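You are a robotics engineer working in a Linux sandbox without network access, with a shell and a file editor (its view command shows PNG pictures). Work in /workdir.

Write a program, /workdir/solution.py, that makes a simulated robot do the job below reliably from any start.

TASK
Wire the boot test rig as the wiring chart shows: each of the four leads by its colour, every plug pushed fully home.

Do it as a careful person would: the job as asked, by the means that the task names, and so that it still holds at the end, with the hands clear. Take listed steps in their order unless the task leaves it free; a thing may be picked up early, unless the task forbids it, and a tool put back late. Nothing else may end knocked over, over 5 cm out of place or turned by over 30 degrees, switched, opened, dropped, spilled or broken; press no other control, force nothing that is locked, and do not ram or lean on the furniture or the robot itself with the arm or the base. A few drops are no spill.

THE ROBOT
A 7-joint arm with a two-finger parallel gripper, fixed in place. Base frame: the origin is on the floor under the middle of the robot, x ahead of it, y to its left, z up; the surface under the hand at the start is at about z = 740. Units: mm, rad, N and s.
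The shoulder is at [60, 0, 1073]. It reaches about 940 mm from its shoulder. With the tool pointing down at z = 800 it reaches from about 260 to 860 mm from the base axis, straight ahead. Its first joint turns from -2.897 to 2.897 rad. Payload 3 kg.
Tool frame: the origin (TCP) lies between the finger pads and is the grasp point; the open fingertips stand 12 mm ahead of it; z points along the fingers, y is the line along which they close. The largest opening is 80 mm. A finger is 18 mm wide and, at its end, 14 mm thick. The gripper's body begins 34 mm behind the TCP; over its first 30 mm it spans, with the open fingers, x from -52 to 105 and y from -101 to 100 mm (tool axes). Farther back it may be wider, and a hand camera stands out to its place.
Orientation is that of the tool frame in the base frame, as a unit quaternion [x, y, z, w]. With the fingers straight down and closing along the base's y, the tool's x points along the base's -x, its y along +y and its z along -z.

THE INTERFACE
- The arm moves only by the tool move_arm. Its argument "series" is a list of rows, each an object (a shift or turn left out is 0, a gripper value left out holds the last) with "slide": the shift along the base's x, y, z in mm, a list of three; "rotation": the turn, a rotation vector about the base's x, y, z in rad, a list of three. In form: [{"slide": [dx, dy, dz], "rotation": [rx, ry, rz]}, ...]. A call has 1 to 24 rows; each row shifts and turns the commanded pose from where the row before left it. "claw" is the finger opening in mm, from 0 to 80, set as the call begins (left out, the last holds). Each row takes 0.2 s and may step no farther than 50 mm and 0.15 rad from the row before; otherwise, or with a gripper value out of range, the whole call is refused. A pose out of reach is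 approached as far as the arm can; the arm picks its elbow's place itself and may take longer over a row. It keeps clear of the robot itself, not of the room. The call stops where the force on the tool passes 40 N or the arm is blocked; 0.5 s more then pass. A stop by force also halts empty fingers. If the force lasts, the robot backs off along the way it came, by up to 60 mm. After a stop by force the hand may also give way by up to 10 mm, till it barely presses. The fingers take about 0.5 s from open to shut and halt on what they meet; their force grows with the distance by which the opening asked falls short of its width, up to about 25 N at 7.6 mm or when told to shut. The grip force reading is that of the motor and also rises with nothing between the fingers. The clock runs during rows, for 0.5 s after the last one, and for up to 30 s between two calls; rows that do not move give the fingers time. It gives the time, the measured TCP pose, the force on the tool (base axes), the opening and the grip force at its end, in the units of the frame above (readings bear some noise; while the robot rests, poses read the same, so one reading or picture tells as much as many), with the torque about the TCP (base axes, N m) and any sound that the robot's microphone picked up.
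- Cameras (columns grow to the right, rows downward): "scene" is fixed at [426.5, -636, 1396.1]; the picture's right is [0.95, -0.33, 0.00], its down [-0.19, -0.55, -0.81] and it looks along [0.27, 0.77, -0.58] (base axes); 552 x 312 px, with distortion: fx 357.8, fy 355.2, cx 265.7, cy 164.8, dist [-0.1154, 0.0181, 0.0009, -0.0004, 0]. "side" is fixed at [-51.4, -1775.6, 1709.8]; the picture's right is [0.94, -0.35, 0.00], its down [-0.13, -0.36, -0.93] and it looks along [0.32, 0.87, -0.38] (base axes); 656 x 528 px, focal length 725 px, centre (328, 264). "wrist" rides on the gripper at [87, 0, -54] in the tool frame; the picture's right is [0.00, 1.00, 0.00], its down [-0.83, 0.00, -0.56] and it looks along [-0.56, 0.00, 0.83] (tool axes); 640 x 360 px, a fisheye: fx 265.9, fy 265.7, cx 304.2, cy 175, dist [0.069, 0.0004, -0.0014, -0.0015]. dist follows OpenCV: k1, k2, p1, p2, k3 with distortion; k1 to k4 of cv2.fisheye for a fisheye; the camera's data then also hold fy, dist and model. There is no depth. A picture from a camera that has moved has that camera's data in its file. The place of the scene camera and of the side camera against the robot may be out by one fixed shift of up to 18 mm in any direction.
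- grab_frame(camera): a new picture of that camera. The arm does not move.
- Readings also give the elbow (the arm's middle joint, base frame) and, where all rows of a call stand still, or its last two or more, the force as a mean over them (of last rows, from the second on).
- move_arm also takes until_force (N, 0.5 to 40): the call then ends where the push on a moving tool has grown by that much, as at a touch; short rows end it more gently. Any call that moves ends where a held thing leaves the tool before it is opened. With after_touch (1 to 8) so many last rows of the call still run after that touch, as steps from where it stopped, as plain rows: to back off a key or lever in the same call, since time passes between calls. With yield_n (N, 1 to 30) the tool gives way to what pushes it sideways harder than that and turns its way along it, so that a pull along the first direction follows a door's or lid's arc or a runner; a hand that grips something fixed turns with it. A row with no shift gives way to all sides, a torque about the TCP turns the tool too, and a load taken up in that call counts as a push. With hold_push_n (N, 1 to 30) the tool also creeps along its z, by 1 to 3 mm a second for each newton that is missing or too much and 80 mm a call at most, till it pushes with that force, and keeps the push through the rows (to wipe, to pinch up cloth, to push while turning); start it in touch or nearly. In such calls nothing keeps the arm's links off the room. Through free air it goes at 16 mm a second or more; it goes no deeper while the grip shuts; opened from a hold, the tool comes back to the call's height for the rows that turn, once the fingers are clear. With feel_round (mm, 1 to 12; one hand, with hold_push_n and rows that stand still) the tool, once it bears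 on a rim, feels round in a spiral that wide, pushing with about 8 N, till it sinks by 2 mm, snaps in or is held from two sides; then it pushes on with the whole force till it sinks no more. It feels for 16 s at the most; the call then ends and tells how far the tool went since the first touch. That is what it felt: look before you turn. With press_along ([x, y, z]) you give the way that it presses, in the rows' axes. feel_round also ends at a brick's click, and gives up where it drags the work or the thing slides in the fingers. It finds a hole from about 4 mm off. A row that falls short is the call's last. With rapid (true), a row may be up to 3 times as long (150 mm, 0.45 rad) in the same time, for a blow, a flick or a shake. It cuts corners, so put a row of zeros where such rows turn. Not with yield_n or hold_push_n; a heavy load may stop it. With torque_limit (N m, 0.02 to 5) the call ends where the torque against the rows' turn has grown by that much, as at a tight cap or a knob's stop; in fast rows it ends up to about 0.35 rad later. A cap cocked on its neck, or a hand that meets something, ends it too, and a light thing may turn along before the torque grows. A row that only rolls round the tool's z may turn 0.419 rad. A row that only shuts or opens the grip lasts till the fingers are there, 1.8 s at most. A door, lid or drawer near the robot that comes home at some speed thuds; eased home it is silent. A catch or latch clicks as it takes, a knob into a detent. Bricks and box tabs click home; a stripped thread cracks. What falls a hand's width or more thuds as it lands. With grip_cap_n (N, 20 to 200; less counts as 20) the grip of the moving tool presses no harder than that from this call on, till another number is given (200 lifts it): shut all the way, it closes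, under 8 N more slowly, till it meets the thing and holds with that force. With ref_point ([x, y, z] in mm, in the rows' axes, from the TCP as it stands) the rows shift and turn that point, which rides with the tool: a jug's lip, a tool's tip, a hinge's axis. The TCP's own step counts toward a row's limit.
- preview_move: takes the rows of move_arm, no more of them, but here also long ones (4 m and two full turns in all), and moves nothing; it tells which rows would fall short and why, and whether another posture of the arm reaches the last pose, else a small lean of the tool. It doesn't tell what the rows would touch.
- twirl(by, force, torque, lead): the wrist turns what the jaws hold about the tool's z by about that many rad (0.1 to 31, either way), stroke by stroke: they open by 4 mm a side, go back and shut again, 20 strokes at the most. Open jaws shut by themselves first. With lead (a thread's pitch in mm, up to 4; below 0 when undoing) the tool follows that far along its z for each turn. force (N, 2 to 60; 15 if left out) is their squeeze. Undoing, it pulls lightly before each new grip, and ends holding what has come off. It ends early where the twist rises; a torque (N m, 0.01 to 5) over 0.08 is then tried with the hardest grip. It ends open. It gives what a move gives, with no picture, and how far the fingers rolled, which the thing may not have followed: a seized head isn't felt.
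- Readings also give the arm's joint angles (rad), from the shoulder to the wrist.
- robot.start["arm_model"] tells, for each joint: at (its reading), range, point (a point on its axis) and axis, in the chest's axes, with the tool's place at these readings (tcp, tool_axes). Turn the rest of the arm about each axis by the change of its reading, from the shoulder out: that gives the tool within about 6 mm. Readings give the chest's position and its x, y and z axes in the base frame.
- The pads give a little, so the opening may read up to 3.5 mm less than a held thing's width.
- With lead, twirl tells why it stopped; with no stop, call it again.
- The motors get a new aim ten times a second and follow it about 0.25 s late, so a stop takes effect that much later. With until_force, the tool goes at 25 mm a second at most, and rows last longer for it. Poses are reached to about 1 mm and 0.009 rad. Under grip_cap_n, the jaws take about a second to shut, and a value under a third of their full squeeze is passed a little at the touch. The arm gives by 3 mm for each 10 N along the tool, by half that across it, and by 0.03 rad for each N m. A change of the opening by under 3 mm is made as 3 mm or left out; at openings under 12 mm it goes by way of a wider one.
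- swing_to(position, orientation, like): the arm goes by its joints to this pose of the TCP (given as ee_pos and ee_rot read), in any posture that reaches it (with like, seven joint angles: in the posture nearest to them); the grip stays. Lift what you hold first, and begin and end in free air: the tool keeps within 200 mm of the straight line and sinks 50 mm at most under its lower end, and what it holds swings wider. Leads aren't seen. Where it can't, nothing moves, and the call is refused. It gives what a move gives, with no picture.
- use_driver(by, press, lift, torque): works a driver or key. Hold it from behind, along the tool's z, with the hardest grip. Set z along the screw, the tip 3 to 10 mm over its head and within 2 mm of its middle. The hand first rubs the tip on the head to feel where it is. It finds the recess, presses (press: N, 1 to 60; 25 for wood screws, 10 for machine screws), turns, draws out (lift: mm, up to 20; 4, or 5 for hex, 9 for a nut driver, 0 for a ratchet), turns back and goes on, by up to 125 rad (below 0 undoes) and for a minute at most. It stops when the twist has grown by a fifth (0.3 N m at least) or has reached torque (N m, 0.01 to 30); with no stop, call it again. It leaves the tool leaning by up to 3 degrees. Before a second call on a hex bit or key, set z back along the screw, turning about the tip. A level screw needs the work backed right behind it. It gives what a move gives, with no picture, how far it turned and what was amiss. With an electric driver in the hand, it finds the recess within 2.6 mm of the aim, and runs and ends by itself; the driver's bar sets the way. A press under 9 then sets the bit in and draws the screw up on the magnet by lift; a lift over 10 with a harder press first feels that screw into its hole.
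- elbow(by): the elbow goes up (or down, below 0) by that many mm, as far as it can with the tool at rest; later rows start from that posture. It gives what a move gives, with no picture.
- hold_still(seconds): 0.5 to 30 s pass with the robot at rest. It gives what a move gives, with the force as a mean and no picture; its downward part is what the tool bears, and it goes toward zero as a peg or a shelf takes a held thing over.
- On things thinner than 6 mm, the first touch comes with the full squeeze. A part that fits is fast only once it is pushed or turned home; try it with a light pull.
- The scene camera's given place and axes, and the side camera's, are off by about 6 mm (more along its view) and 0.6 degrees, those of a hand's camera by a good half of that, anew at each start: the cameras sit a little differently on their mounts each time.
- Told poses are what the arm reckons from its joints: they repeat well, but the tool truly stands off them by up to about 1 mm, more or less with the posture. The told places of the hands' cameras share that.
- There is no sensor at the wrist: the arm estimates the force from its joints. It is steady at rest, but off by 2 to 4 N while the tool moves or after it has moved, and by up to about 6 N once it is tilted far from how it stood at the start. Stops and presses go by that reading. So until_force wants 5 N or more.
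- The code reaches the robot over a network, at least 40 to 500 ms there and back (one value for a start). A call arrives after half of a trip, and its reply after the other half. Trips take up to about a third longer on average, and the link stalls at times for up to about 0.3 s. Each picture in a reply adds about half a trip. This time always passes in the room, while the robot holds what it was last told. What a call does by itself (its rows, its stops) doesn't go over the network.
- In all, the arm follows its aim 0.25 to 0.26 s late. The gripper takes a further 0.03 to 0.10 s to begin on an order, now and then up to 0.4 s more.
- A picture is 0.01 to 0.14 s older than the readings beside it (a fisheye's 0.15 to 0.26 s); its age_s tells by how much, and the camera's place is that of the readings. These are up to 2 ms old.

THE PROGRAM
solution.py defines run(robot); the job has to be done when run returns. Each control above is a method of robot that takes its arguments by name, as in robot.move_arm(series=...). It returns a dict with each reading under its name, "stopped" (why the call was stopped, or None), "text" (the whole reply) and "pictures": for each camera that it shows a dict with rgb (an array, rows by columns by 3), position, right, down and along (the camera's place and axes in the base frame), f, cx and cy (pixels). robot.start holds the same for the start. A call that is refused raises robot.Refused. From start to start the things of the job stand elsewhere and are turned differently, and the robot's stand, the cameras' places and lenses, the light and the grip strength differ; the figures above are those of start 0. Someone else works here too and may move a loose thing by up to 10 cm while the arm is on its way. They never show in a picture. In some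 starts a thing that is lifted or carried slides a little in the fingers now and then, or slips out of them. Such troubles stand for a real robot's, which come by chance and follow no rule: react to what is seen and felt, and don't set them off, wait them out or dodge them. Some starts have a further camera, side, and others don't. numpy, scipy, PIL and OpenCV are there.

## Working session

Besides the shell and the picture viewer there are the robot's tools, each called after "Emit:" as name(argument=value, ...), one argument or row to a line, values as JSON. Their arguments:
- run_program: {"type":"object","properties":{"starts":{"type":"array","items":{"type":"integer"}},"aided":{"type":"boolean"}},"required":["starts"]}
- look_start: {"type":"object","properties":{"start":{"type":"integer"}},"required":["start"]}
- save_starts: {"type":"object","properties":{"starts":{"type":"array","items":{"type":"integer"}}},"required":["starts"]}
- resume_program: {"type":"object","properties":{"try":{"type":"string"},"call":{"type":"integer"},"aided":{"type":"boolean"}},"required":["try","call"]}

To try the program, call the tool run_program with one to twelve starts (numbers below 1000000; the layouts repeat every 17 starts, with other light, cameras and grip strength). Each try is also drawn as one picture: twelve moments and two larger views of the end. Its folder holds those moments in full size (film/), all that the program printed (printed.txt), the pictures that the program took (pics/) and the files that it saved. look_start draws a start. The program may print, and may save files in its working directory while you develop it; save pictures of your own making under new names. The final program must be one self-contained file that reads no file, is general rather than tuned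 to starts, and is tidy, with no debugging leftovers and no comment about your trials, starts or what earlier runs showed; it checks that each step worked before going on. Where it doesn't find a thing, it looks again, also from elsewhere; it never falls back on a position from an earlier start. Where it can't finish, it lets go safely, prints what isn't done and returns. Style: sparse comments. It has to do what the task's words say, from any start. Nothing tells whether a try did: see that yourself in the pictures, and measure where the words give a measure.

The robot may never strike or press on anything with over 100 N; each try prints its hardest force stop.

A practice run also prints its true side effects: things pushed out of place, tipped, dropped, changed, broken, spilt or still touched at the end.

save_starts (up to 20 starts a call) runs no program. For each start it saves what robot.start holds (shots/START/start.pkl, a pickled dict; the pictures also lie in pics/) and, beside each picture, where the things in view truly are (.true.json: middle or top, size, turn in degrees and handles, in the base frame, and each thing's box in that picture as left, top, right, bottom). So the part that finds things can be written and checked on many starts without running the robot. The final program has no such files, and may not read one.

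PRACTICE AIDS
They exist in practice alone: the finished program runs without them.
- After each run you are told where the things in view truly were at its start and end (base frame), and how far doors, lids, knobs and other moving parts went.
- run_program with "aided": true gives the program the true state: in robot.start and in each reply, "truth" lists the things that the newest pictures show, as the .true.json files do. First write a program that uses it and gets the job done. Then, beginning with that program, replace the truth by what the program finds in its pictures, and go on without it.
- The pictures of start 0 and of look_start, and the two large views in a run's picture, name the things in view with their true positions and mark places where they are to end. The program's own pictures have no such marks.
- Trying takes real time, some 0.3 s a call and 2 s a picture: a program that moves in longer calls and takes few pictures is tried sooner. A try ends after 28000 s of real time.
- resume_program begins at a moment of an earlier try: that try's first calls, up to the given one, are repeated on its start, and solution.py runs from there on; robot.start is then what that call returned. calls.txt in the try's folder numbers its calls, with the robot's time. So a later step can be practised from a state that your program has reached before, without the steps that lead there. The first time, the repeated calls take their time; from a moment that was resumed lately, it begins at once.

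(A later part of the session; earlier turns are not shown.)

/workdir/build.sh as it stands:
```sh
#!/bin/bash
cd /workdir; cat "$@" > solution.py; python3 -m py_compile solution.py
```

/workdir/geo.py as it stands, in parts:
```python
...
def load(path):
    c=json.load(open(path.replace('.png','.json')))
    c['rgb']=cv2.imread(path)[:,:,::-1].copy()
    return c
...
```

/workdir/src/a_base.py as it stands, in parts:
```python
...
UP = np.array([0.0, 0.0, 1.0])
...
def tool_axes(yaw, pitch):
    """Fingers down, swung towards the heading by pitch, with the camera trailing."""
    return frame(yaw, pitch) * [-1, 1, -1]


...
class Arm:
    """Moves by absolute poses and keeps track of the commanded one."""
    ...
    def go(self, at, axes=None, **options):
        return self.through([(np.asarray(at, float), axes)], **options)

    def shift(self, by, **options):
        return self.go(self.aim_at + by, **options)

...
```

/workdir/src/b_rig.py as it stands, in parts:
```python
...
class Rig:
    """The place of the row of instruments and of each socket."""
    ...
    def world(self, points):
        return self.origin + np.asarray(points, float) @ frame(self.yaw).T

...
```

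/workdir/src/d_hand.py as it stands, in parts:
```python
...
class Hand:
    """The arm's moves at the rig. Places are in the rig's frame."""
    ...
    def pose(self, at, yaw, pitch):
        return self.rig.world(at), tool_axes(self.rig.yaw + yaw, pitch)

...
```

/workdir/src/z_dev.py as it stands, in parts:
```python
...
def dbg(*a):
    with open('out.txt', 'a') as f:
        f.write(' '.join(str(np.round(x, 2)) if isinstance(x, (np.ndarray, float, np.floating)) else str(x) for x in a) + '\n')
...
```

```bash
cd /workdir; grep -v 'look \|move t' runs/011_start10/out.txt | cut -c1-400; grep 'False' runs/011_start10/out.txt | grep -v until_force| cut -c1-400; echo; grep -v 'look ' runs/011_start1/out.txt | tail -42 | head -28| cut -c1-330
```

```text
STATE set() {'red': [([-141.0, 22.0], -14, 0.72), ([-116.0, 137.0], -19, 0.5)], 'black': [([-98.0, 196.0], 27, 0.71), ([-44.0, 96.0], 22, 0.63)], 'yellow': [([-152.0, -267.0], 6, 0.71), ([-136.0, -416.0], 5, 0.66)], 'white': [([-115.0, -227.0], -19, 0.74), ([-49.0, -38.0], -18, 0.69)]} {'red': 362, 'black': 350, 'yellow': 386, 'white': 440}
   PULL yellow [-282.84 -353.8 ] -83.28 72.44
STATE set() {'red': [([-141.0, 22.0], -15, 0.71), ([-116.0, 137.0], -19, 0.51)], 'black': [([-98.0, 196.0], 27, 0.71), ([-44.0, 96.0], 22, 0.66)], 'yellow': [([-204.0, -406.0], 6, 0.66), ([-225.0, -284.0], -5, 0.56)], 'white': [([-115.0, -227.0], -19, 0.71), ([-49.0, -38.0], -18, 0.7)]} {'red': 362, 'black': 350, 'yellow': 384, 'white': 440}
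   TAKE white [-114.99 -226.74] -19.14 0.85 to dock USB
   INSERT white dock USB True [10.05 -0.02  1.16]
STATE {'dock USB'} {'red': [([-141.0, 22.0], -15, 0.7), ([-116.0, 137.0], -19, 0.52)], 'black': [([-98.0, 195.0], 27, 0.7), ([-44.0, 96.0], 22, 0.63)], 'yellow': [([-204.0, -406.0], 7, 0.64), ([-225.0, -284.0], -4, 0.55)], 'white': [([-49.0, -47.0], 35, 0.66)]} {'red': 362, 'black': 350, 'yellow': 384, 'white': 324}
   PULL white [-149.29 -158.11] -72.18 50.44
STATE {'dock USB'} {'red': [([-141.0, 22.0], -15, 0.71), ([-116.0, 137.0], -19, 0.51)], 'black': [([-98.0, 196.0], 27, 0.71), ([-43.0, 96.0], 22, 0.65)], 'yellow': [([-204.0, -406.0], 7, 0.64), ([-225.0, -284.0], -4, 0.55)], 'white': [([-90.0, -75.0], 33, 0.6)]} {'red': 362, 'black': 350, 'yellow': 382, 'white': 432}
   TAKE white [-90.88 -73.88] 33.72 0.85 to boot USB
   INSERT white boot USB True [ 9.32 -0.37  2.32]
STATE {'boot USB', 'dock USB'} {'red': [([-141.0, 22.0], -15, 0.7), ([-115.0, 137.0], -18, 0.49)], 'black': [([-99.0, 195.0], 27, 0.71), ([-43.0, 96.0], 22, 0.64)], 'yellow': [([-204.0, -406.0], 7, 0.63), ([-225.0, -284.0], -5, 0.55)]} {'red': 364, 'black': 346, 'yellow': 382}
   TAKE yellow [-223.5  -283.62] -3.72 0.76 to boot SENSE
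   INSERT yellow boot SENSE True [14.24 -0.19 -2.31]
STATE {'boot USB', 'dock USB', 'boot SENSE'} {'red': [([-141.0, 22.0], -14, 0.71), ([-116.0, 137.0], -19, 0.52)], 'black': [([-98.0, 195.0], 27, 0.7), ([-44.0, 96.0], 22, 0.65)], 'yellow': [([-165.0, -266.0], -67, 0.72)]} {'red': 362, 'black': 350, 'yellow': 382}
   TAKE yellow [-164.62 -264.87] -66.28 0.87 to meter V
   INSERT yellow meter V True [10.4  -0.17 -1.06]
STATE {'boot USB', 'meter V', 'dock USB', 'boot SENSE'} {'red': [([-141.0, 22.0], -14, 0.71), ([-116.0, 137.0], -18, 0.48)], 'black': [([-98.0, 196.0], 27, 0.7), ([-43.0, 96.0], 22, 0.65)]} {'red': 362, 'black': 350}
   PULL red [-264.03  115.6 ] 80.12 106.87
STATE {'boot USB', 'meter V', 'dock USB', 'boot SENSE'} {'red': [([-242.0, 44.0], -2, 0.77), ([-214.0, 137.0], -11, 0.62)], 'black': [([-126.0, 194.0], 17, 0.69), ([-45.0, 97.0], 16, 0.64)]} {'red': 364, 'black': 350}
   PULL black [-198.04   88.28] -48.16 54.22
STATE {'boot USB', 'meter V', 'dock USB', 'boot SENSE'} {'red': [([-242.0, 44.0], -3, 0.78), ([-213.0, 137.0], -13, 0.6)], 'black': [([-100.0, 100.0], 14, 0.72), ([-160.0, 185.0], 13, 0.71)]} {'red': 362, 'black': 348}
   TAKE black [-101.06  100.57] 14.01 0.9 to boot IN-
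   INSERT black boot IN- True [ 1.271e+01 -5.000e-02 -1.000e-02]
STATE {'boot USB', 'boot IN-', 'dock USB', 'boot SENSE', 'meter V'} {'red': [([-242.0, 44.0], -1, 0.78), ([-188.0, 103.0], -30, 0.7)], 'black': [([-154.0, 189.0], 48, 0.68)]} {'red': 364, 'black': 348}
   TAKE black [-153.53  189.62] 47.99 0.89 to supply -
   INSERT black supply - True [11.74 -0.21 -0.22]
STATE {'boot USB', 'boot IN-', 'dock USB', 'supply -', 'boot SENSE', 'meter V'} {'red': [([-242.0, 43.0], -1, 0.77), ([-185.0, 101.0], -29, 0.67)]} {'red': 362}
   TAKE red [-184.71  100.38] -30.0 0.89 to supply +
   INSERT red supply + False [9.59 0.06 0.09]
   TROUBLE the red plug did not go into supply +
STATE {'boot USB', 'boot IN-', 'dock USB', 'supply -', 'boot SENSE', 'meter V'} {'red': [([-239.0, 52.0], -45, 0.77), ([-193.0, 255.0], 0, 0.7)]} {'red': 362}
   TAKE red [-192.   255.5] 0.29 0.87 to supply +
   INSERT red supply + True [11.89 -0.24 -0.41]
STATE {'boot USB', 'boot IN-', 'supply +', 'dock USB', 'supply -', 'boot SENSE', 'meter V'} {'red': [([-230.0, 62.0], -94, 0.72)]} {'red': 364}
   TAKE red [-230.     61.38] -92.58 0.91 to boot IN+
   INSERT red boot IN+ True [17.14 -0.09  0.55]
real 704.47 cpu 71.57
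      move t 112.0 [758.2, -185.1, 796.4] [ 0. 27. -0.] F [-1.3, -0.6, 0.3] w 15.1 32.3 False {'hold_push_n': 26.0, 'feel_round': 4.0, 'press_along': [0.9999996848131331, -0.0007939607261306589, 0.0]} ['the tool went since the first touch: [7.1, 0.1, 1.0]', 'heard: snap', 'stopped in row 3: it sank and bears again, or is held from two sides; the commanded pose is now the measured o'] q [-0.9, 1.0,
      move t 205.7 [757.5, 82.7, 797.4] [-0. 26.  1.] F [-1.4, 0.3, 1.6] w 15.1 31.5 False {'hold_push_n': 26.0, 'feel_round': 4.0, 'press_along': [0.9999996848131331, -0.0007939607261306589, 0.0]} ['the tool went since the first touch: [7.6, -0.4, 1.8]', 'heard: snap', 'stopped in row 3: it sank and bears again, or is held from two sides; the commanded pose is now the measured o'] q [-0.8, 1.2, 1
      move t 256.9 [760.6, 130.9, 792.8] [ 0. 27. -0.] F [-0.6, -0.7, -1.3] w 9.9 32.5 False {'hold_push_n': 26.0, 'feel_round': 4.0, 'press_along': [0.9999996848131331, -0.0007939607261306589, 0.0]} ['the tool went since the first touch: [13.3, -0.5, -0.5]', 'heard: snap', 'stopped in row 3: it sank and bears again, or is held from two sides; the commanded pose is now the measured o'] q [-0.7, 1.
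      move t 310.3 [756.6, -67.2, 794.1] [-0. 27.  0.] F [-2.5, -0.7, 0.2] w 9.9 31.9 False {'hold_push_n': 26.0, 'feel_round': 4.0, 'press_along': [0.9999996848131331, -0.0007939607261306589, 0.0]} ['the tool went since the first touch: [10.0, -0.1, 0.1]', 'heard: snap', 'stopped in row 3: it sank and bears again, or is held from two sides; the commanded pose is now the measured o'] q [-1.1, 1.4,
      move t 438.1 [759.2, 179.1, 795.0] [-0. 26. -0.] F [0.3, -0.9, -0.3] w 9.9 31.7 False {'hold_push_n': 26.0, 'feel_round': 4.0, 'press_along': [0.9999996848131331, -0.0007939607261306589, 0.0]} ['the tool went since the first touch: [10.9, 0.2, 0.2]', 'heard: snap', 'stopped in row 3: it sank and bears again, or is held from two sides; the commanded pose is now the measured o'] q [-0.3, 1.0, 
      move t 486.3 [758.3, 320.2, 794.8] [-0. 31.  0.] F [-2.3, -1.3, 1.3] w 9.9 32.2 False {'hold_push_n': 26.0, 'feel_round': 4.0, 'press_along': [0.9999996848131331, -0.0007939607261306589, 0.0]} ['the tool went since the first touch: [9.5, -0.1, -0.2]', 'heard: snap', 'stopped in row 3: it sank and bears again, or is held from two sides; the commanded pose is now the measured o'] q [0.1, 1.0, 
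      move t 532.7 [756.1, 410.6, 795.1] [-0. 29. -0.] F [-2.2, -0.5, -0.7] w 9.9 32.2 False {'hold_push_n': 26.0, 'feel_round': 4.0, 'press_along': [0.9999996848131331, -0.0007939607261306589, 0.0]} ['the tool went since the first touch: [6.8, -0.1, 0.0]', 'stops so far: 1, the hardest at 40 N', 'stopped in row 3: the force on the tool passed its limit at 40 N (the readings are from after the sto
   INSERT red supply + False [9.59 0.06 0.09]
      move t 583.2 [758.4, 410.3, 794.6] [ 0. 31. -1.] F [-2.3, 0.5, -0.7] w 9.9 32.1 False {'hold_push_n': 26.0, 'feel_round': 4.0, 'press_along': [0.9999996848131331, -0.0007939607261306589, 0.0]} ['the tool went since the first touch: [9.9, -0.3, 0.0]', 'heard: snap', 'stops so far: 1, the hardest at 40 N', 'stopped in row 3: it sank and bears again, or is held from two sides; the commanded pos
      move t 636.3 [763.6, 227.1, 795.6] [ 0. 21. -0.] F [-1.3, -0.1, -0.1] w 9.6 31.8 False {'hold_push_n': 26.0, 'feel_round': 4.0, 'press_along': [0.9999996848131331, -0.0007939607261306589, 0.0]} ['the tool went since the first touch: [17.3, -0.1, 1.4]', 'heard: snap', 'stops so far: 1, the hardest at 40 N', 'stopped in row 3: it sank and bears again, or is held from two sides; the commanded p

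      move t 119.6 [588.6, 127.8, 756.9] [-5. 29. -0.] F [-2.3, -2.1, 0.6] w 26.0 0.1 False {'until_force': 6.0} ['stopped in row 7: the force on the tool changed by as much as was asked; the commanded pose now lies on the ro'] q [2.3, -1.0, -2.2, 2.2, -2.1, 0.7, 1.8]
      move t 120.7 [588.6, 127.6, 757.9] [-5. 29. -0.] F [-1.7, -2.2, -0.7] w 26.0 0.0 True {} [] q [2.3, -1.0, -2.2, 2.2, -2.1, 0.7, 1.8]
      move t 122.2 [588.6, 127.5, 758.1] [-5. 29.  0.] F [-1.1, -2.6, 0.2] w 15.1 34.5 True {'claw': 0.0} [] q [2.3, -1.0, -2.2, 2.2, -2.1, 0.7, 1.8]
      move t 125.2 [681.8, -85.3, 794.7] [-0. 29. -0.] F [-2.0, -2.0, -1.1] w 15.1 33.8 True {} [] q [2.1, -1.0, -2.3, 2.0, -1.8, 0.4, 1.0]
      move t 126.7 [692.2, -85.4, 795.5] [ 0. 29. -0.] F [-0.7, -1.2, -0.6] w 15.1 33.7 True {} [] q [2.1, -1.0, -2.3, 2.0, -1.8, 0.4, 1.0]
      move t 133.4 [707.1, -85.3, 796.6] [-0. 26.  0.] F [-4.0, -1.9, 1.2] w 15.1 33.6 False {'hold_push_n': 26.0, 'feel_round': 4.0, 'press_along': [0.9999978653260353, -0.0020662389437054764, 0.0]} ['the tool went since the first touch: [7.4, -0.3, 1.2]', 'heard: snap', 'stopped in row 3: it sank and bears again, or is held fr
   INSERT white dock USB True [9.39 0.03 1.4 ]
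      move t 135.0 [708.0, -85.5, 795.6] [-0. 26.  0.] F [-1.5, -1.8, 1.2] w 28.1 0.1 True {'claw': 28.0} [] q [2.1, -1.0, -2.3, 1.9, -1.6, 0.4, 0.9]
      move t 136.7 [677.3, -85.8, 856.1] [-0. 26.  0.] F [-2.0, -1.9, 0.0] w 28.1 0.0 True {} [] q [1.9, -0.9, -2.1, 2.1, -1.5, 0.5, 0.8]
      move t 139.8 [605.2, -175.4, 931.7] [ -0. -12.  -0.] F [-1.0, 0.6, -0.3] w 80.1 0.0 True {'claw': 80.0} [] q [1.8, -0.8, -1.9, 1.9, -0.8, 1.3, 0.2]
      move t 143.1 [605.8, 54.8, 931.5] [ -0. -12.  -0.] F [-1.0, 0.0, -0.6] w 80.1 0.0 True {'claw': 80.0} [] q [2.1, -0.8, -1.9, 2.0, -0.7, 1.2, 0.6]
      move t 146.4 [606.1, 274.7, 931.8] [ -0. -12.  -0.] F [-1.1, -0.7, -1.4] w 80.1 0.0 True {'claw': 80.0} [] q [2.6, -0.9, -2.0, 1.8, -0.7, 1.3, 0.9]
      move t 149.2 [606.6, 388.5, 931.4] [ -0. -12.   0.] F [-0.2, 0.2, -0.7] w 80.1 0.0 False {'claw': 80.0} ['out of reach, approached as far as the arm can: row 5 (row 5: joint 1 at its end (1 is at the shoulder); short'] q [2.9, -1.4, -1.6, 1.4, -1.2, 1.7, 1.2]
   TROUBLE a move was stopped or fell short
      move t 150.6 [606.7, 388.5, 931.9] [ -0. -12.   0.] F [-0.2, 0.3, -0.7] w 80.1 0.1 False {'claw': 80.0} ['out of reach, approached as far as the arm can: row 2 (row 2: joint 1 at its end (1 is at the shoulder); short'] q [2.9, -1.4, -1.6, 1.4, -1.2, 1.7, 1.2]
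   TROUBLE a move was stopped or fell short
      move t 152.0 [606.7, 388.5, 931.9] [ -0. -12.   0.] F [-0.3, 0.3, -0.7] w 80.1 0.0 False {'claw': 80.0} ['out of reach, approached as far as the arm can: row 2 (row 2: joint 1 at its end (1 is at the shoulder); short'] q [2.9, -1.4, -1.6, 1.4, -1.2, 1.7, 1.2]
   TROUBLE a move was stopped or fell short
      move t 153.3 [606.7, 388.5, 931.9] [ -0. -12.   0.] F [-0.3, 0.3, -0.9] w 80.1 0.0 False {'claw': 80.0} ['out of reach, approached as far as the arm can: row 2 (row 2: joint 1 at its end (1 is at the shoulder); short'] q [2.9, -1.4, -1.6, 1.4, -1.2, 1.7, 1.2]
   TROUBLE a move was stopped or fell short
      move t 154.8 [606.7, 388.5, 931.9] [ -0. -12.   0.] F [-0.3, 0.3, -0.6] w 80.1 0.1 False {'claw': 80.0} ['out of reach, approached as far as the arm can: row 2 (row 2: joint 1 at its end (1 is at the shoulder); short'] q [2.9, -1.4, -1.6, 1.4, -1.2, 1.7, 1.2]
Traceback (most recent call last):
  File "solution.py", line 845, in run
    _run(robot)
    ~~~~^^^^^^^
  File "solution.py", line 811, in run
    job.observe()
    ~~~~~~~~~~~^^
```

View /workdir/runs/011_start10/film.png

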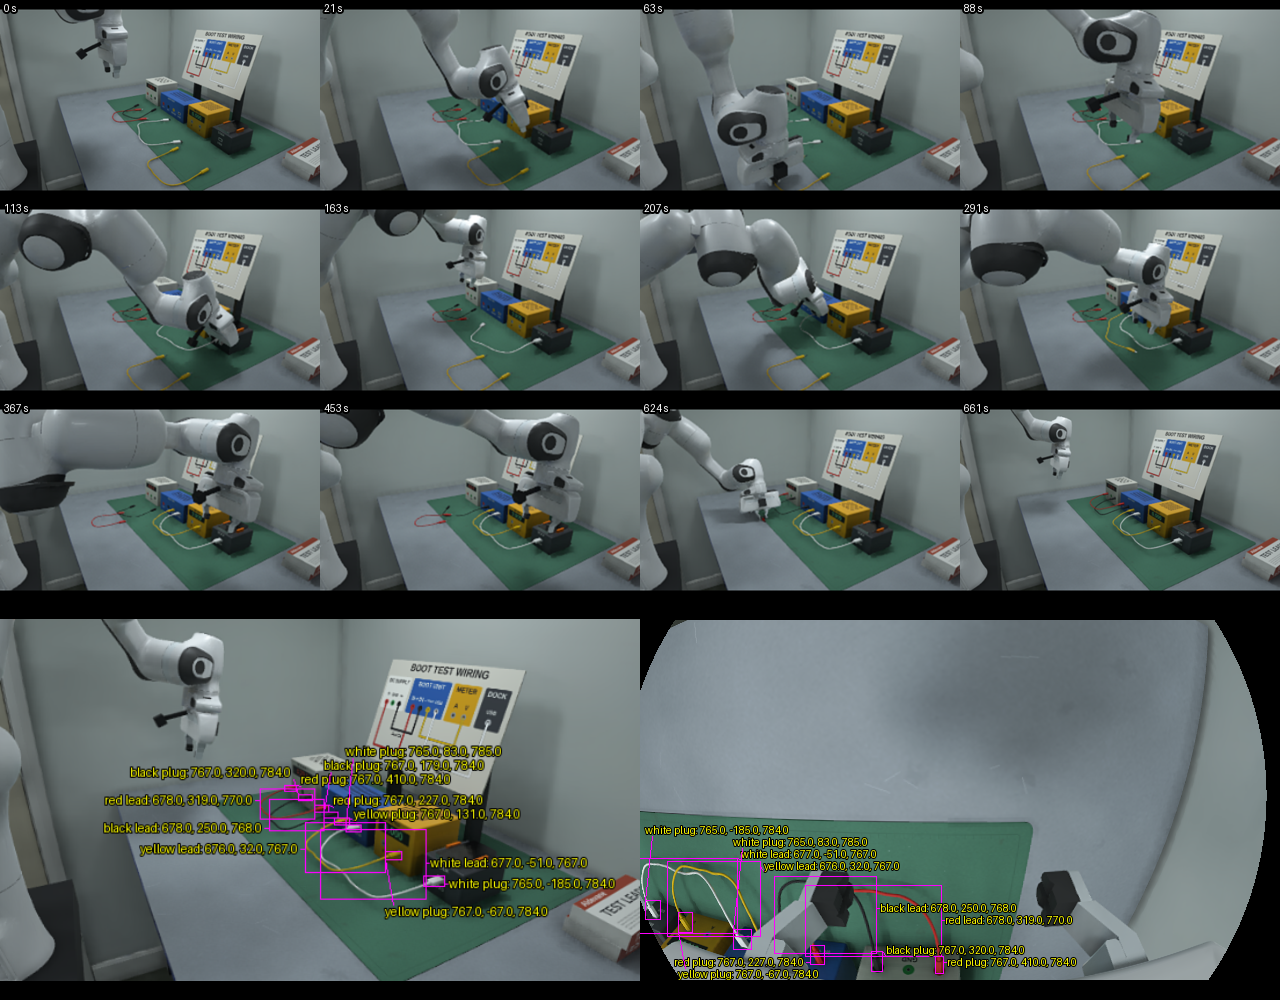

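```bash
cd /workdir && tail -1 runs/011_start1/out.txt; python3 - <<'E'
import pickle,re,numpy as np
st=pickle.load(open('shots/0/start.pkl','rb'))
m=st['arm_model']; print(m)
for d in ('runs/011_start1',):
    for l in open(d+'/out.txt').readlines()[:85]:
        r=re.search(r'move t ([\d.]+) (\[.*?\]) (\[.*?\]).* q (\[.*\])',l)
        if r: print(*r.groups())
E
```

```text
real 174.81 cpu 14.38
{'at': [-0.19181, -0.6086, -0.02531, 2.67908, -0.0171, 1.06954, -0.20612], 'range': [[-2.86234, 2.86234], [-1.72788, 1.72788], [-2.86234, 2.86234], [0.10472, 3.03687], [-2.86234, 2.86234], [-0.57596, 3.12414], [-3.64774, 2.07694]], 'point': [[60.0, 0.0, 0.0], [60.0, 0.0, 0.0], [-117.4, 34.5, 259.2], [-51.3, 19.5, 306.4], [317.1, -58.4, 194.8], [317.1, -58.4, 194.8], [403.4, -76.4, 88.0]], 'axis': [[0.0, 0.0, 1.0], [0.1907, 0.9817, 0.0], [-0.5613, 0.109, 0.8204], [0.2111, 0.9774, 0.0145], [0.8594, -0.1785, -0.4791], [0.2031, 0.9792, -0.0005], [0.0015, -0.0008, -1.0]], 'slides': [False, False, False, False, False, False, False], 'tcp': [403.6, -76.5, -12.0], 'tool_axes': [[-1.0, -0.0017, -0.0015], [-0.0017, 1.0, -0.0008], [0.0015, -0.0008, -1.0]]}
4.0 [480.5, 119.1, 999.5] [ 0. 18. -0.] [0.7, -0.4, -0.4, 2.7, -0.5, 0.5, 0.6]
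8.4 [626.7, 503.2, 862.0] [-10.  20.  -0.] [0.9, 0.8, -0.2, 1.5, -0.2, 0.7, 1.1]
11.4 [641.6, 468.1, 858.1] [18. 22. -0.] [0.7, 0.7, -0.0, 1.7, -0.3, 0.4, 0.6]
14.2 [656.8, 403.2, 902.6] [0. 0. 0.] [0.5, 0.7, 0.1, 1.5, -0.1, 1.0, 0.6]
17.1 [642.5, 293.2, 852.7] [-20.  26.   0.] [0.9, 0.6, -0.4, 2.0, -0.5, 0.3, 1.3]
20.4 [638.8, 193.2, 867.7] [20. 18.  0.] [0.1, 0.4, 0.2, 2.2, -0.3, 0.2, 0.2]
23.2 [659.3, 3.0, 902.8] [0. 0. 0.] [-0.2, 0.4, 0.2, 2.0, -0.1, 0.7, 0.1]
26.0 [645.0, -36.7, 857.4] [-20.  22.  -0.] [0.1, 0.4, -0.2, 2.3, -0.4, 0.1, 0.7]
29.2 [635.1, -116.6, 862.0] [15. 20. -0.] [-0.8, 0.5, 0.6, 2.3, -0.3, 0.2, -0.3]
33.9 [603.7, -175.0, 932.6] [ -0. -12.  -0.] [-0.7, 0.4, 0.5, 2.0, -0.3, 1.1, -0.1]
37.3 [604.9, 54.6, 932.2] [ -0. -12.  -0.] [-0.5, 0.3, 0.6, 2.0, -0.2, 1.0, 0.2]
40.7 [604.7, 274.7, 932.3] [ -0. -12.  -0.] [-0.2, 0.5, 0.7, 1.8, -0.3, 1.1, 0.6]
44.4 [606.0, 515.0, 932.5] [ -0. -12.  -0.] [0.4, 1.0, 0.6, 0.9, -0.4, 1.4, 0.9]
47.5 [441.3, 515.0, 932.5] [ -0. -12.  -0.] [0.3, 0.6, 0.8, 1.7, -0.3, 1.1, 1.1]
51.4 [440.8, 185.1, 932.4] [ -0. -12.  -0.] [-0.4, -0.1, 0.8, 2.5, 0.2, 0.9, 0.3]
55.4 [439.2, -145.8, 932.7] [ -0. -12.  -0.] [-0.7, -0.1, 0.4, 2.5, -0.0, 0.9, -0.3]
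65.7 [538.6, -35.9, 762.6] [-79.   0.  -0.] [-0.3, 0.5, 0.2, 2.4, -0.3, 0.3, 1.5]
68.0 [539.1, -35.8, 754.4] [-79.   0.  -0.] [-0.3, 0.5, 0.2, 2.4, -0.3, 0.3, 1.5]
69.2 [539.4, -36.2, 755.7] [-79.   0.  -0.] [-0.3, 0.5, 0.2, 2.4, -0.3, 0.3, 1.5]
70.7 [539.3, -36.1, 755.6] [-79.   0.  -0.] [-0.3, 0.5, 0.2, 2.4, -0.3, 0.3, 1.5]
74.2 [349.9, -35.4, 756.3] [-79.   0.  -0.] [-0.1, 0.3, -0.2, 3.0, -0.4, -0.1, 1.6]
75.7 [349.9, -35.4, 756.4] [-79.   0.  -0.] [-0.1, 0.3, -0.2, 3.0, -0.4, -0.1, 1.6]
77.0 [349.8, -35.2, 801.1] [-79.  -0.  -0.] [-0.5, 0.0, 0.3, 3.0, -0.2, 0.1, 1.4]
83.8 [604.0, -175.7, 931.3] [ -0. -12.  -0.] [0.6, 0.5, -0.9, 1.9, 0.4, 1.1, -0.6]
87.1 [605.0, 54.4, 932.2] [ -0. -12.  -0.] [0.9, 0.4, -0.9, 2.0, 0.4, 1.1, -0.2]
90.4 [605.2, 274.8, 931.8] [ -0. -12.  -0.] [1.1, 0.6, -0.7, 1.8, 0.5, 1.2, 0.1]
94.0 [606.2, 514.3, 931.9] [ -0. -12.  -0.] [1.0, 1.0, -0.6, 0.9, 0.6, 1.5, 0.5]
97.3 [441.3, 515.3, 931.2] [ -0. -12.  -0.] [1.4, 0.6, -0.6, 1.7, 0.5, 1.2, 0.6]
101.1 [439.7, 185.0, 931.7] [ -0. -12.  -0.] [1.4, -0.1, -0.9, 2.5, 0.0, 0.9, 0.4]
105.1 [439.3, -145.8, 931.9] [ -0. -12.  -0.] [1.0, -0.3, -1.3, 2.5, -0.5, 1.0, 0.0]
113.4 [643.5, 127.2, 842.2] [ -0. -10.  -0.] [2.6, -0.8, -2.3, 1.9, -0.7, 1.0, 0.6]
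117.4 [588.0, 127.9, 764.8] [-5. 29. -0.] [2.4, -0.8, -2.3, 2.2, -2.1, 0.6, 1.8]
119.6 [588.6, 127.8, 756.9] [-5. 29. -0.] [2.3, -1.0, -2.2, 2.2, -2.1, 0.7, 1.8]
120.7 [588.6, 127.6, 757.9] [-5. 29. -0.] [2.3, -1.0, -2.2, 2.2, -2.1, 0.7, 1.8]
122.2 [588.6, 127.5, 758.1] [-5. 29.  0.] [2.3, -1.0, -2.2, 2.2, -2.1, 0.7, 1.8]
125.2 [681.8, -85.3, 794.7] [-0. 29. -0.] [2.1, -1.0, -2.3, 2.0, -1.8, 0.4, 1.0]
126.7 [692.2, -85.4, 795.5] [ 0. 29. -0.] [2.1, -1.0, -2.3, 2.0, -1.8, 0.4, 1.0]
133.4 [707.1, -85.3, 796.6] [-0. 26.  0.] [2.1, -1.0, -2.3, 1.9, -1.6, 0.4, 0.9]
135.0 [708.0, -85.5, 795.6] [-0. 26.  0.] [2.1, -1.0, -2.3, 1.9, -1.6, 0.4, 0.9]
136.7 [677.3, -85.8, 856.1] [-0. 26.  0.] [1.9, -0.9, -2.1, 2.1, -1.5, 0.5, 0.8]
139.8 [605.2, -175.4, 931.7] [ -0. -12.  -0.] [1.8, -0.8, -1.9, 1.9, -0.8, 1.3, 0.2]
143.1 [605.8, 54.8, 931.5] [ -0. -12.  -0.] [2.1, -0.8, -1.9, 2.0, -0.7, 1.2, 0.6]
146.4 [606.1, 274.7, 931.8] [ -0. -12.  -0.] [2.6, -0.9, -2.0, 1.8, -0.7, 1.3, 0.9]
149.2 [606.6, 388.5, 931.4] [ -0. -12.   0.] [2.9, -1.4, -1.6, 1.4, -1.2, 1.7, 1.2]
150.6 [606.7, 388.5, 931.9] [ -0. -12.   0.] [2.9, -1.4, -1.6, 1.4, -1.2, 1.7, 1.2]
152.0 [606.7, 388.5, 931.9] [ -0. -12.   0.] [2.9, -1.4, -1.6, 1.4, -1.2, 1.7, 1.2]
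153.3 [606.7, 388.5, 931.9] [ -0. -12.   0.] [2.9, -1.4, -1.6, 1.4, -1.2, 1.7, 1.2]
154.8 [606.7, 388.5, 931.9] [ -0. -12.   0.] [2.9, -1.4, -1.6, 1.4, -1.2, 1.7, 1.2]
```

```bash
cd /workdir && cat > src/x_exp.py <<'E'
def run(robot):
    arm = Arm(robot)
    rig = Rig((730,255,742),0.0)
    hand = Hand(arm, rig)
    def swing(at,yaw,pitch):
        p,a=hand.pose(at,yaw,np.radians(pitch)); az=np.arctan2(p[1],p[0]-60)
        t0=_tm.time()
        try:
            r=robot.swing_to(position=p.tolist(),orientation=Rotation.from_matrix(a).as_quat().tolist(),like=[az,0.4,0,2.0,0,1.0,az-yaw])
        except robot.Refused as e:
            dbg('refused',at,e); return
        arm.reading=r; arm.aim_at,arm.aim=p,a
        dbg('swing',at,r['time'],hand.at,np.round(r['joint angles'],1).tolist(),r['stopped'],'real',_tm.time()-t0, r['text'].split('\n')[0][:80])
    for x,y in [(-125, -430), (-125, 20), (-125, 260), (-125,400), (-290, 260), (-290, -70), (-330,-255), (-290, -400),(-125,-430)]:
        swing((x,y,190),0,-12)
    arm.go(rig.world((-60,-430,120)),tool_axes(0,np.radians(30)),claw=10.)
    for pitch,z in ((45,45),(38,32),(34,24)):
        arm.go(rig.world((-60,-430,z)),tool_axes(0,np.radians(pitch)))
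        arm.shift(-30*UP,step=2,until_force=6.)
        dbg('camera',pitch,hand.at)
        arm.shift(30*UP)
    arm.go(rig.world((-80,-430,190)),tool_axes(0,np.radians(0)))
    swing((-100,211,190),0,20)
    for pitch in (25,29,32,35):
        arm.go(rig.world((-40,235,53)),tool_axes(0,np.radians(pitch)))
        arm.shift(np.array([30,0,0]),step=2,until_force=6.)
        dbg('box',pitch,hand.at)
        arm.shift(np.array([-20,0,0]))
    r=robot.preview_move(series=[{"slide":[0,300,0],"rotation":[0,0,1.5]},{"slide":[0,0,0],"rotation":[0,0,1.5]}])
    dbg({k:v for k,v in r.items()})
    r=robot.preview_move(series=[{"slide":[-20,0,0]}])
    dbg({k:v for k,v in r.items()})
E
./build.sh src/a_base.py src/b_rig.py src/c_see.py src/d_hand.py src/x_exp.py src/z_dev.py
python3 - <<'E'
import pickle
L=pickle.load(open('/workdir/runs/011_start10/log.pkl','rb'))
t=L['views'][-4]['truth']; t=t['things'] if isinstance(t,dict) else t
for x in t:
    if 'lead' in x['name']: print(x)
E
```

```text
{'name': 'red lead', 'centre': [678.0, 319.0, 770.0], 'corners': [[743.0, 410.0, 783.0], [660.0, 384.0, 766.0], [659.0, 253.0, 766.0], [743.0, 227.0, 783.0]], 'top_z': 783.0}
{'name': 'black lead', 'centre': [678.0, 250.0, 768.0], 'corners': [[743.0, 320.0, 784.0], [649.0, 299.0, 759.0], [651.0, 197.0, 761.0], [743.0, 179.0, 784.0]], 'top_z': 784.0}
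{'name': 'yellow lead', 'centre': [676.0, 32.0, 767.0], 'corners': [[743.0, 131.0, 784.0], [657.0, 109.0, 763.0], [660.0, -42.0, 764.0], [743.0, -67.0, 784.0]], 'top_z': 784.0}
{'name': 'white lead', 'centre': [677.0, -51.0, 767.0], 'corners': [[743.0, 83.0, 786.0], [665.0, 56.0, 769.0], [666.0, -156.0, 765.0], [743.0, -185.0, 784.0]], 'top_z': 786.0}
```

Emit:
run_program(
  starts=[16],
  aided=true,
)

```text
start 16: the program ran to its end; ended at 66 s after 36 calls; force stops 0; side effects: none; picture: runs/012_start16/film.png
truly, at the start (base frame, mm): red lead middle [520.0, 308.0, 745.0]; red plug middle [595.0, 395.0, 747.0], turned -75.0 degrees; red plug middle [631.0, 270.0, 747.0], turned -74.0 degrees; black lead middle [533.0, 467.0, 744.0]; black plug middle [584.0, 563.0, 747.0], turned -59.0 degrees; black plug middle [642.0, 469.0, 747.0], turned -59.0 degrees; yellow lead middle [562.0, -21.0, 744.0]; yellow plug middle [666.0, 47.0, 747.0], turned -94.0 degrees; yellow plug middle [656.0, -103.0, 747.0], turned -94.0 degrees; white lead middle [522.0, 236.0, 744.0]; white plug middle [625.0, 340.0, 746.0], turned -84.0 degrees; white plug middle [628.0, 141.0, 746.0], turned -90.0 degrees
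truly, at the end (base frame, mm): red lead middle [520.0, 308.0, 745.0]; red plug middle [595.0, 395.0, 747.0], turned -75.0 degrees; red plug middle [631.0, 270.0, 747.0], turned -74.0 degrees; black lead middle [533.0, 467.0, 744.0]; black plug middle [584.0, 563.0, 747.0], turned -59.0 degrees; black plug middle [642.0, 469.0, 747.0], turned -59.0 degrees; yellow lead middle [562.0, -21.0, 744.0]; yellow plug middle [666.0, 47.0, 747.0], turned -94.0 degrees; yellow plug middle [656.0, -103.0, 747.0], turned -94.0 degrees; white lead middle [522.0, 236.0, 744.0]; white plug middle [625.0, 340.0, 746.0], turned -84.0 degrees; white plug middle [628.0, 141.0, 746.0], turned -90.0 degrees; heat tape roll middle [965.0, 720.0, 750.0], turned -90.0 degrees
```

```bash
cd /workdir && grep -v 'move t' runs/012_start16/out.txt | cut -c1-900; grep until runs/012_start16/out.txt | cut -c1-120
```

```text
swing (-125, -430, 190) 4.1 [-124.9 -430.   189.9] [-0.3, 0.3, -0.0, 1.9, -0.1, 1.1, -0.3] None real 2.32 time: 4.1
swing (-125, 20, 190) 6.9 [-124.7   18.5  189.9] [0.4, 0.4, 0.1, 1.8, 0.1, 1.1, 0.4] None real 1.74 time: 6.9
swing (-125, 260, 190) 9.2 [-124.8  259.7  190.5] [0.7, 0.9, 0.1, 0.9, 0.0, 1.4, 0.7] None real 1.94 time: 9.2
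refused (-125, 400, 190) it found no way there; nothing moved
swing (-290, 260, 190) 12.4 [-290.1  260.4  189.7] [0.8, 0.5, 0.1, 1.7, 0.1, 1.1, 0.8] None real 1.73 time: 12.4
swing (-290, -70, 190) 14.8 [-289.8  -70.1  190.1] [0.5, -0.1, -0.0, 2.5, 0.1, 0.9, 0.3] None real 1.72 time: 14.8
swing (-330, -255, 190) 16.6 [-329.8 -255.6  189.8] [-0.1, -0.3, 0.1, 2.7, 0.0, 0.9, -0.0] None real 1.33 time: 16.6
swing (-290, -400, 190) 18.6 [-289.5 -399.4  190. ] [-0.3, -0.1, -0.0, 2.5, -0.1, 0.9, -0.3] None real 0.96 time: 18.6
swing (-125, -430, 190) 21.3 [-124.8 -430.   190. ] [-0.3, 0.3, -0.0, 1.9, -0.1, 1.1, -0.3] None real 2.69 time: 21.3
camera 45 [ -60.3 -430.4   32.4]
camera 38 [ -59.8 -429.9   19.7]
camera 34 [ -60.1 -430.    15.5]
swing (-100, 211, 190) 43.1 [-101.1  211.   190.2] [0.8, 0.6, -0.1, 1.6, -0.3, 0.6, 0.9] None real 2.56 time: 43.1
box 25 [-27.8 234.8  53.1]
box 29 [-23.3 235.6  53.5]
box 32 [-20.1 234.6  53.3]
box 35 [-16.6 235.5  52.7]
{'stopped': None, 'text': 'would fall short: row 1, 2 (row 1: the arm is stretched; short by 161.0 mm and 0.803 rad; no clear posture reaches the last pose from here)', 'would fall short': 'row 1, 2 (row 1: the arm is stretched; short by 161.0 mm and 0.803 rad; no clear posture reaches the last pose from here)', 'truth': [{'name': 'red lead', 'centre': [520.0, 308.0, 745.0], 'corners': [[572.0, 389.0, 747.0], [478.0, 349.0, 744.0], [506.0, 249.0, 746.0], [608.0, 264.0, 747.0]], 'top_z': 747.0}, {'name': 'red plug', 'centre': [595.0, 395.0, 747.0], 'size': [11.0, 11.0, 53.0], 'yaw': -75.0, 'tilt': 90, 'foot_top_z': [742.0, 753.0]}, {'name': 'red plug', 'centre': [631.0, 270.0, 747.0], 'size': [11.0, 11.0, 53.0], 'yaw': -74.0, 'tilt': 90, 'foot_top_z': [742.0, 753.0]}, {'name': 'black lead', 'centre': [533.0, 467.0, 744.0], 'corners':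 [[563.0, 550.0, 747.0], [480.0, 487.0, 744.0], [531.0, 
{'stopped': None, 'text': 'every row is in reach', 'every row is in reach': '', 'truth': [{'name': 'red lead', 'centre': [520.0, 308.0, 745.0], 'corners': [[572.0, 389.0, 747.0], [478.0, 349.0, 744.0], [506.0, 249.0, 746.0], [608.0, 264.0, 747.0]], 'top_z': 747.0}, {'name': 'red plug', 'centre': [595.0, 395.0, 747.0], 'size': [11.0, 11.0, 53.0], 'yaw': -75.0, 'tilt': 90, 'foot_top_z': [742.0, 753.0]}, {'name': 'red plug', 'centre': [631.0, 270.0, 747.0], 'size': [11.0, 11.0, 53.0], 'yaw': -74.0, 'tilt': 90, 'foot_top_z': [742.0, 753.0]}, {'name': 'black lead', 'centre': [533.0, 467.0, 744.0], 'corners': [[563.0, 550.0, 747.0], [480.0, 487.0, 744.0], [531.0, 410.0, 744.0], [621.0, 456.0, 747.0]], 'top_z': 747.0}, {'name': 'black plug', 'centre': [584.0, 563.0, 747.0], 'size': [11.0, 11.0, 53.0], 'yaw': -59.0, 'tilt': 90, 'foot_top_z': [742.0, 753.0]}, {'name': 'black plug', 'centre': [642
real 48.01 cpu 0.67
      move t 27.8 [669.7, -175.4, 774.4] [-0. 45.  0.] F [-1.9, 0.1, -1.2] w 10.1 0.0 False {'until_force': 6.0} ['stopp
      move t 32.8 [670.2, -174.9, 761.7] [ 0. 38.  0.] F [0.0, 0.4, -1.3] w 10.1 0.0 False {'until_force': 6.0} ['stoppe
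      move t 37.3 [669.9, -175.0, 757.5] [ 0. 34.  0.] F [-0.8, -0.1, 2.1] w 10.1 0.1 False {'until_force': 6.0} ['stopp
      move t 47.3 [702.2, 489.8, 795.1] [ 0. 25. -0.] F [-1.7, 1.2, -1.0] w 10.1 0.1 False {'until_force': 6.0} ['stoppe
      move t 52.5 [706.7, 490.6, 795.5] [-0. 29.  0.] F [-2.9, -1.6, -0.2] w 10.1 0.1 False {'until_force': 6.0} ['stopp
      move t 58.0 [709.9, 489.6, 795.3] [-0. 32.  0.] F [-2.1, 0.5, -2.2] w 10.1 0.1 False {'until_force': 6.0} ['stoppe
      move t 63.9 [713.4, 490.5, 794.7] [ 0. 35. -0.] F [-1.8, 0.4, -0.6] w 10.1 0.1 False {'until_force': 6.0} ['stoppe
```

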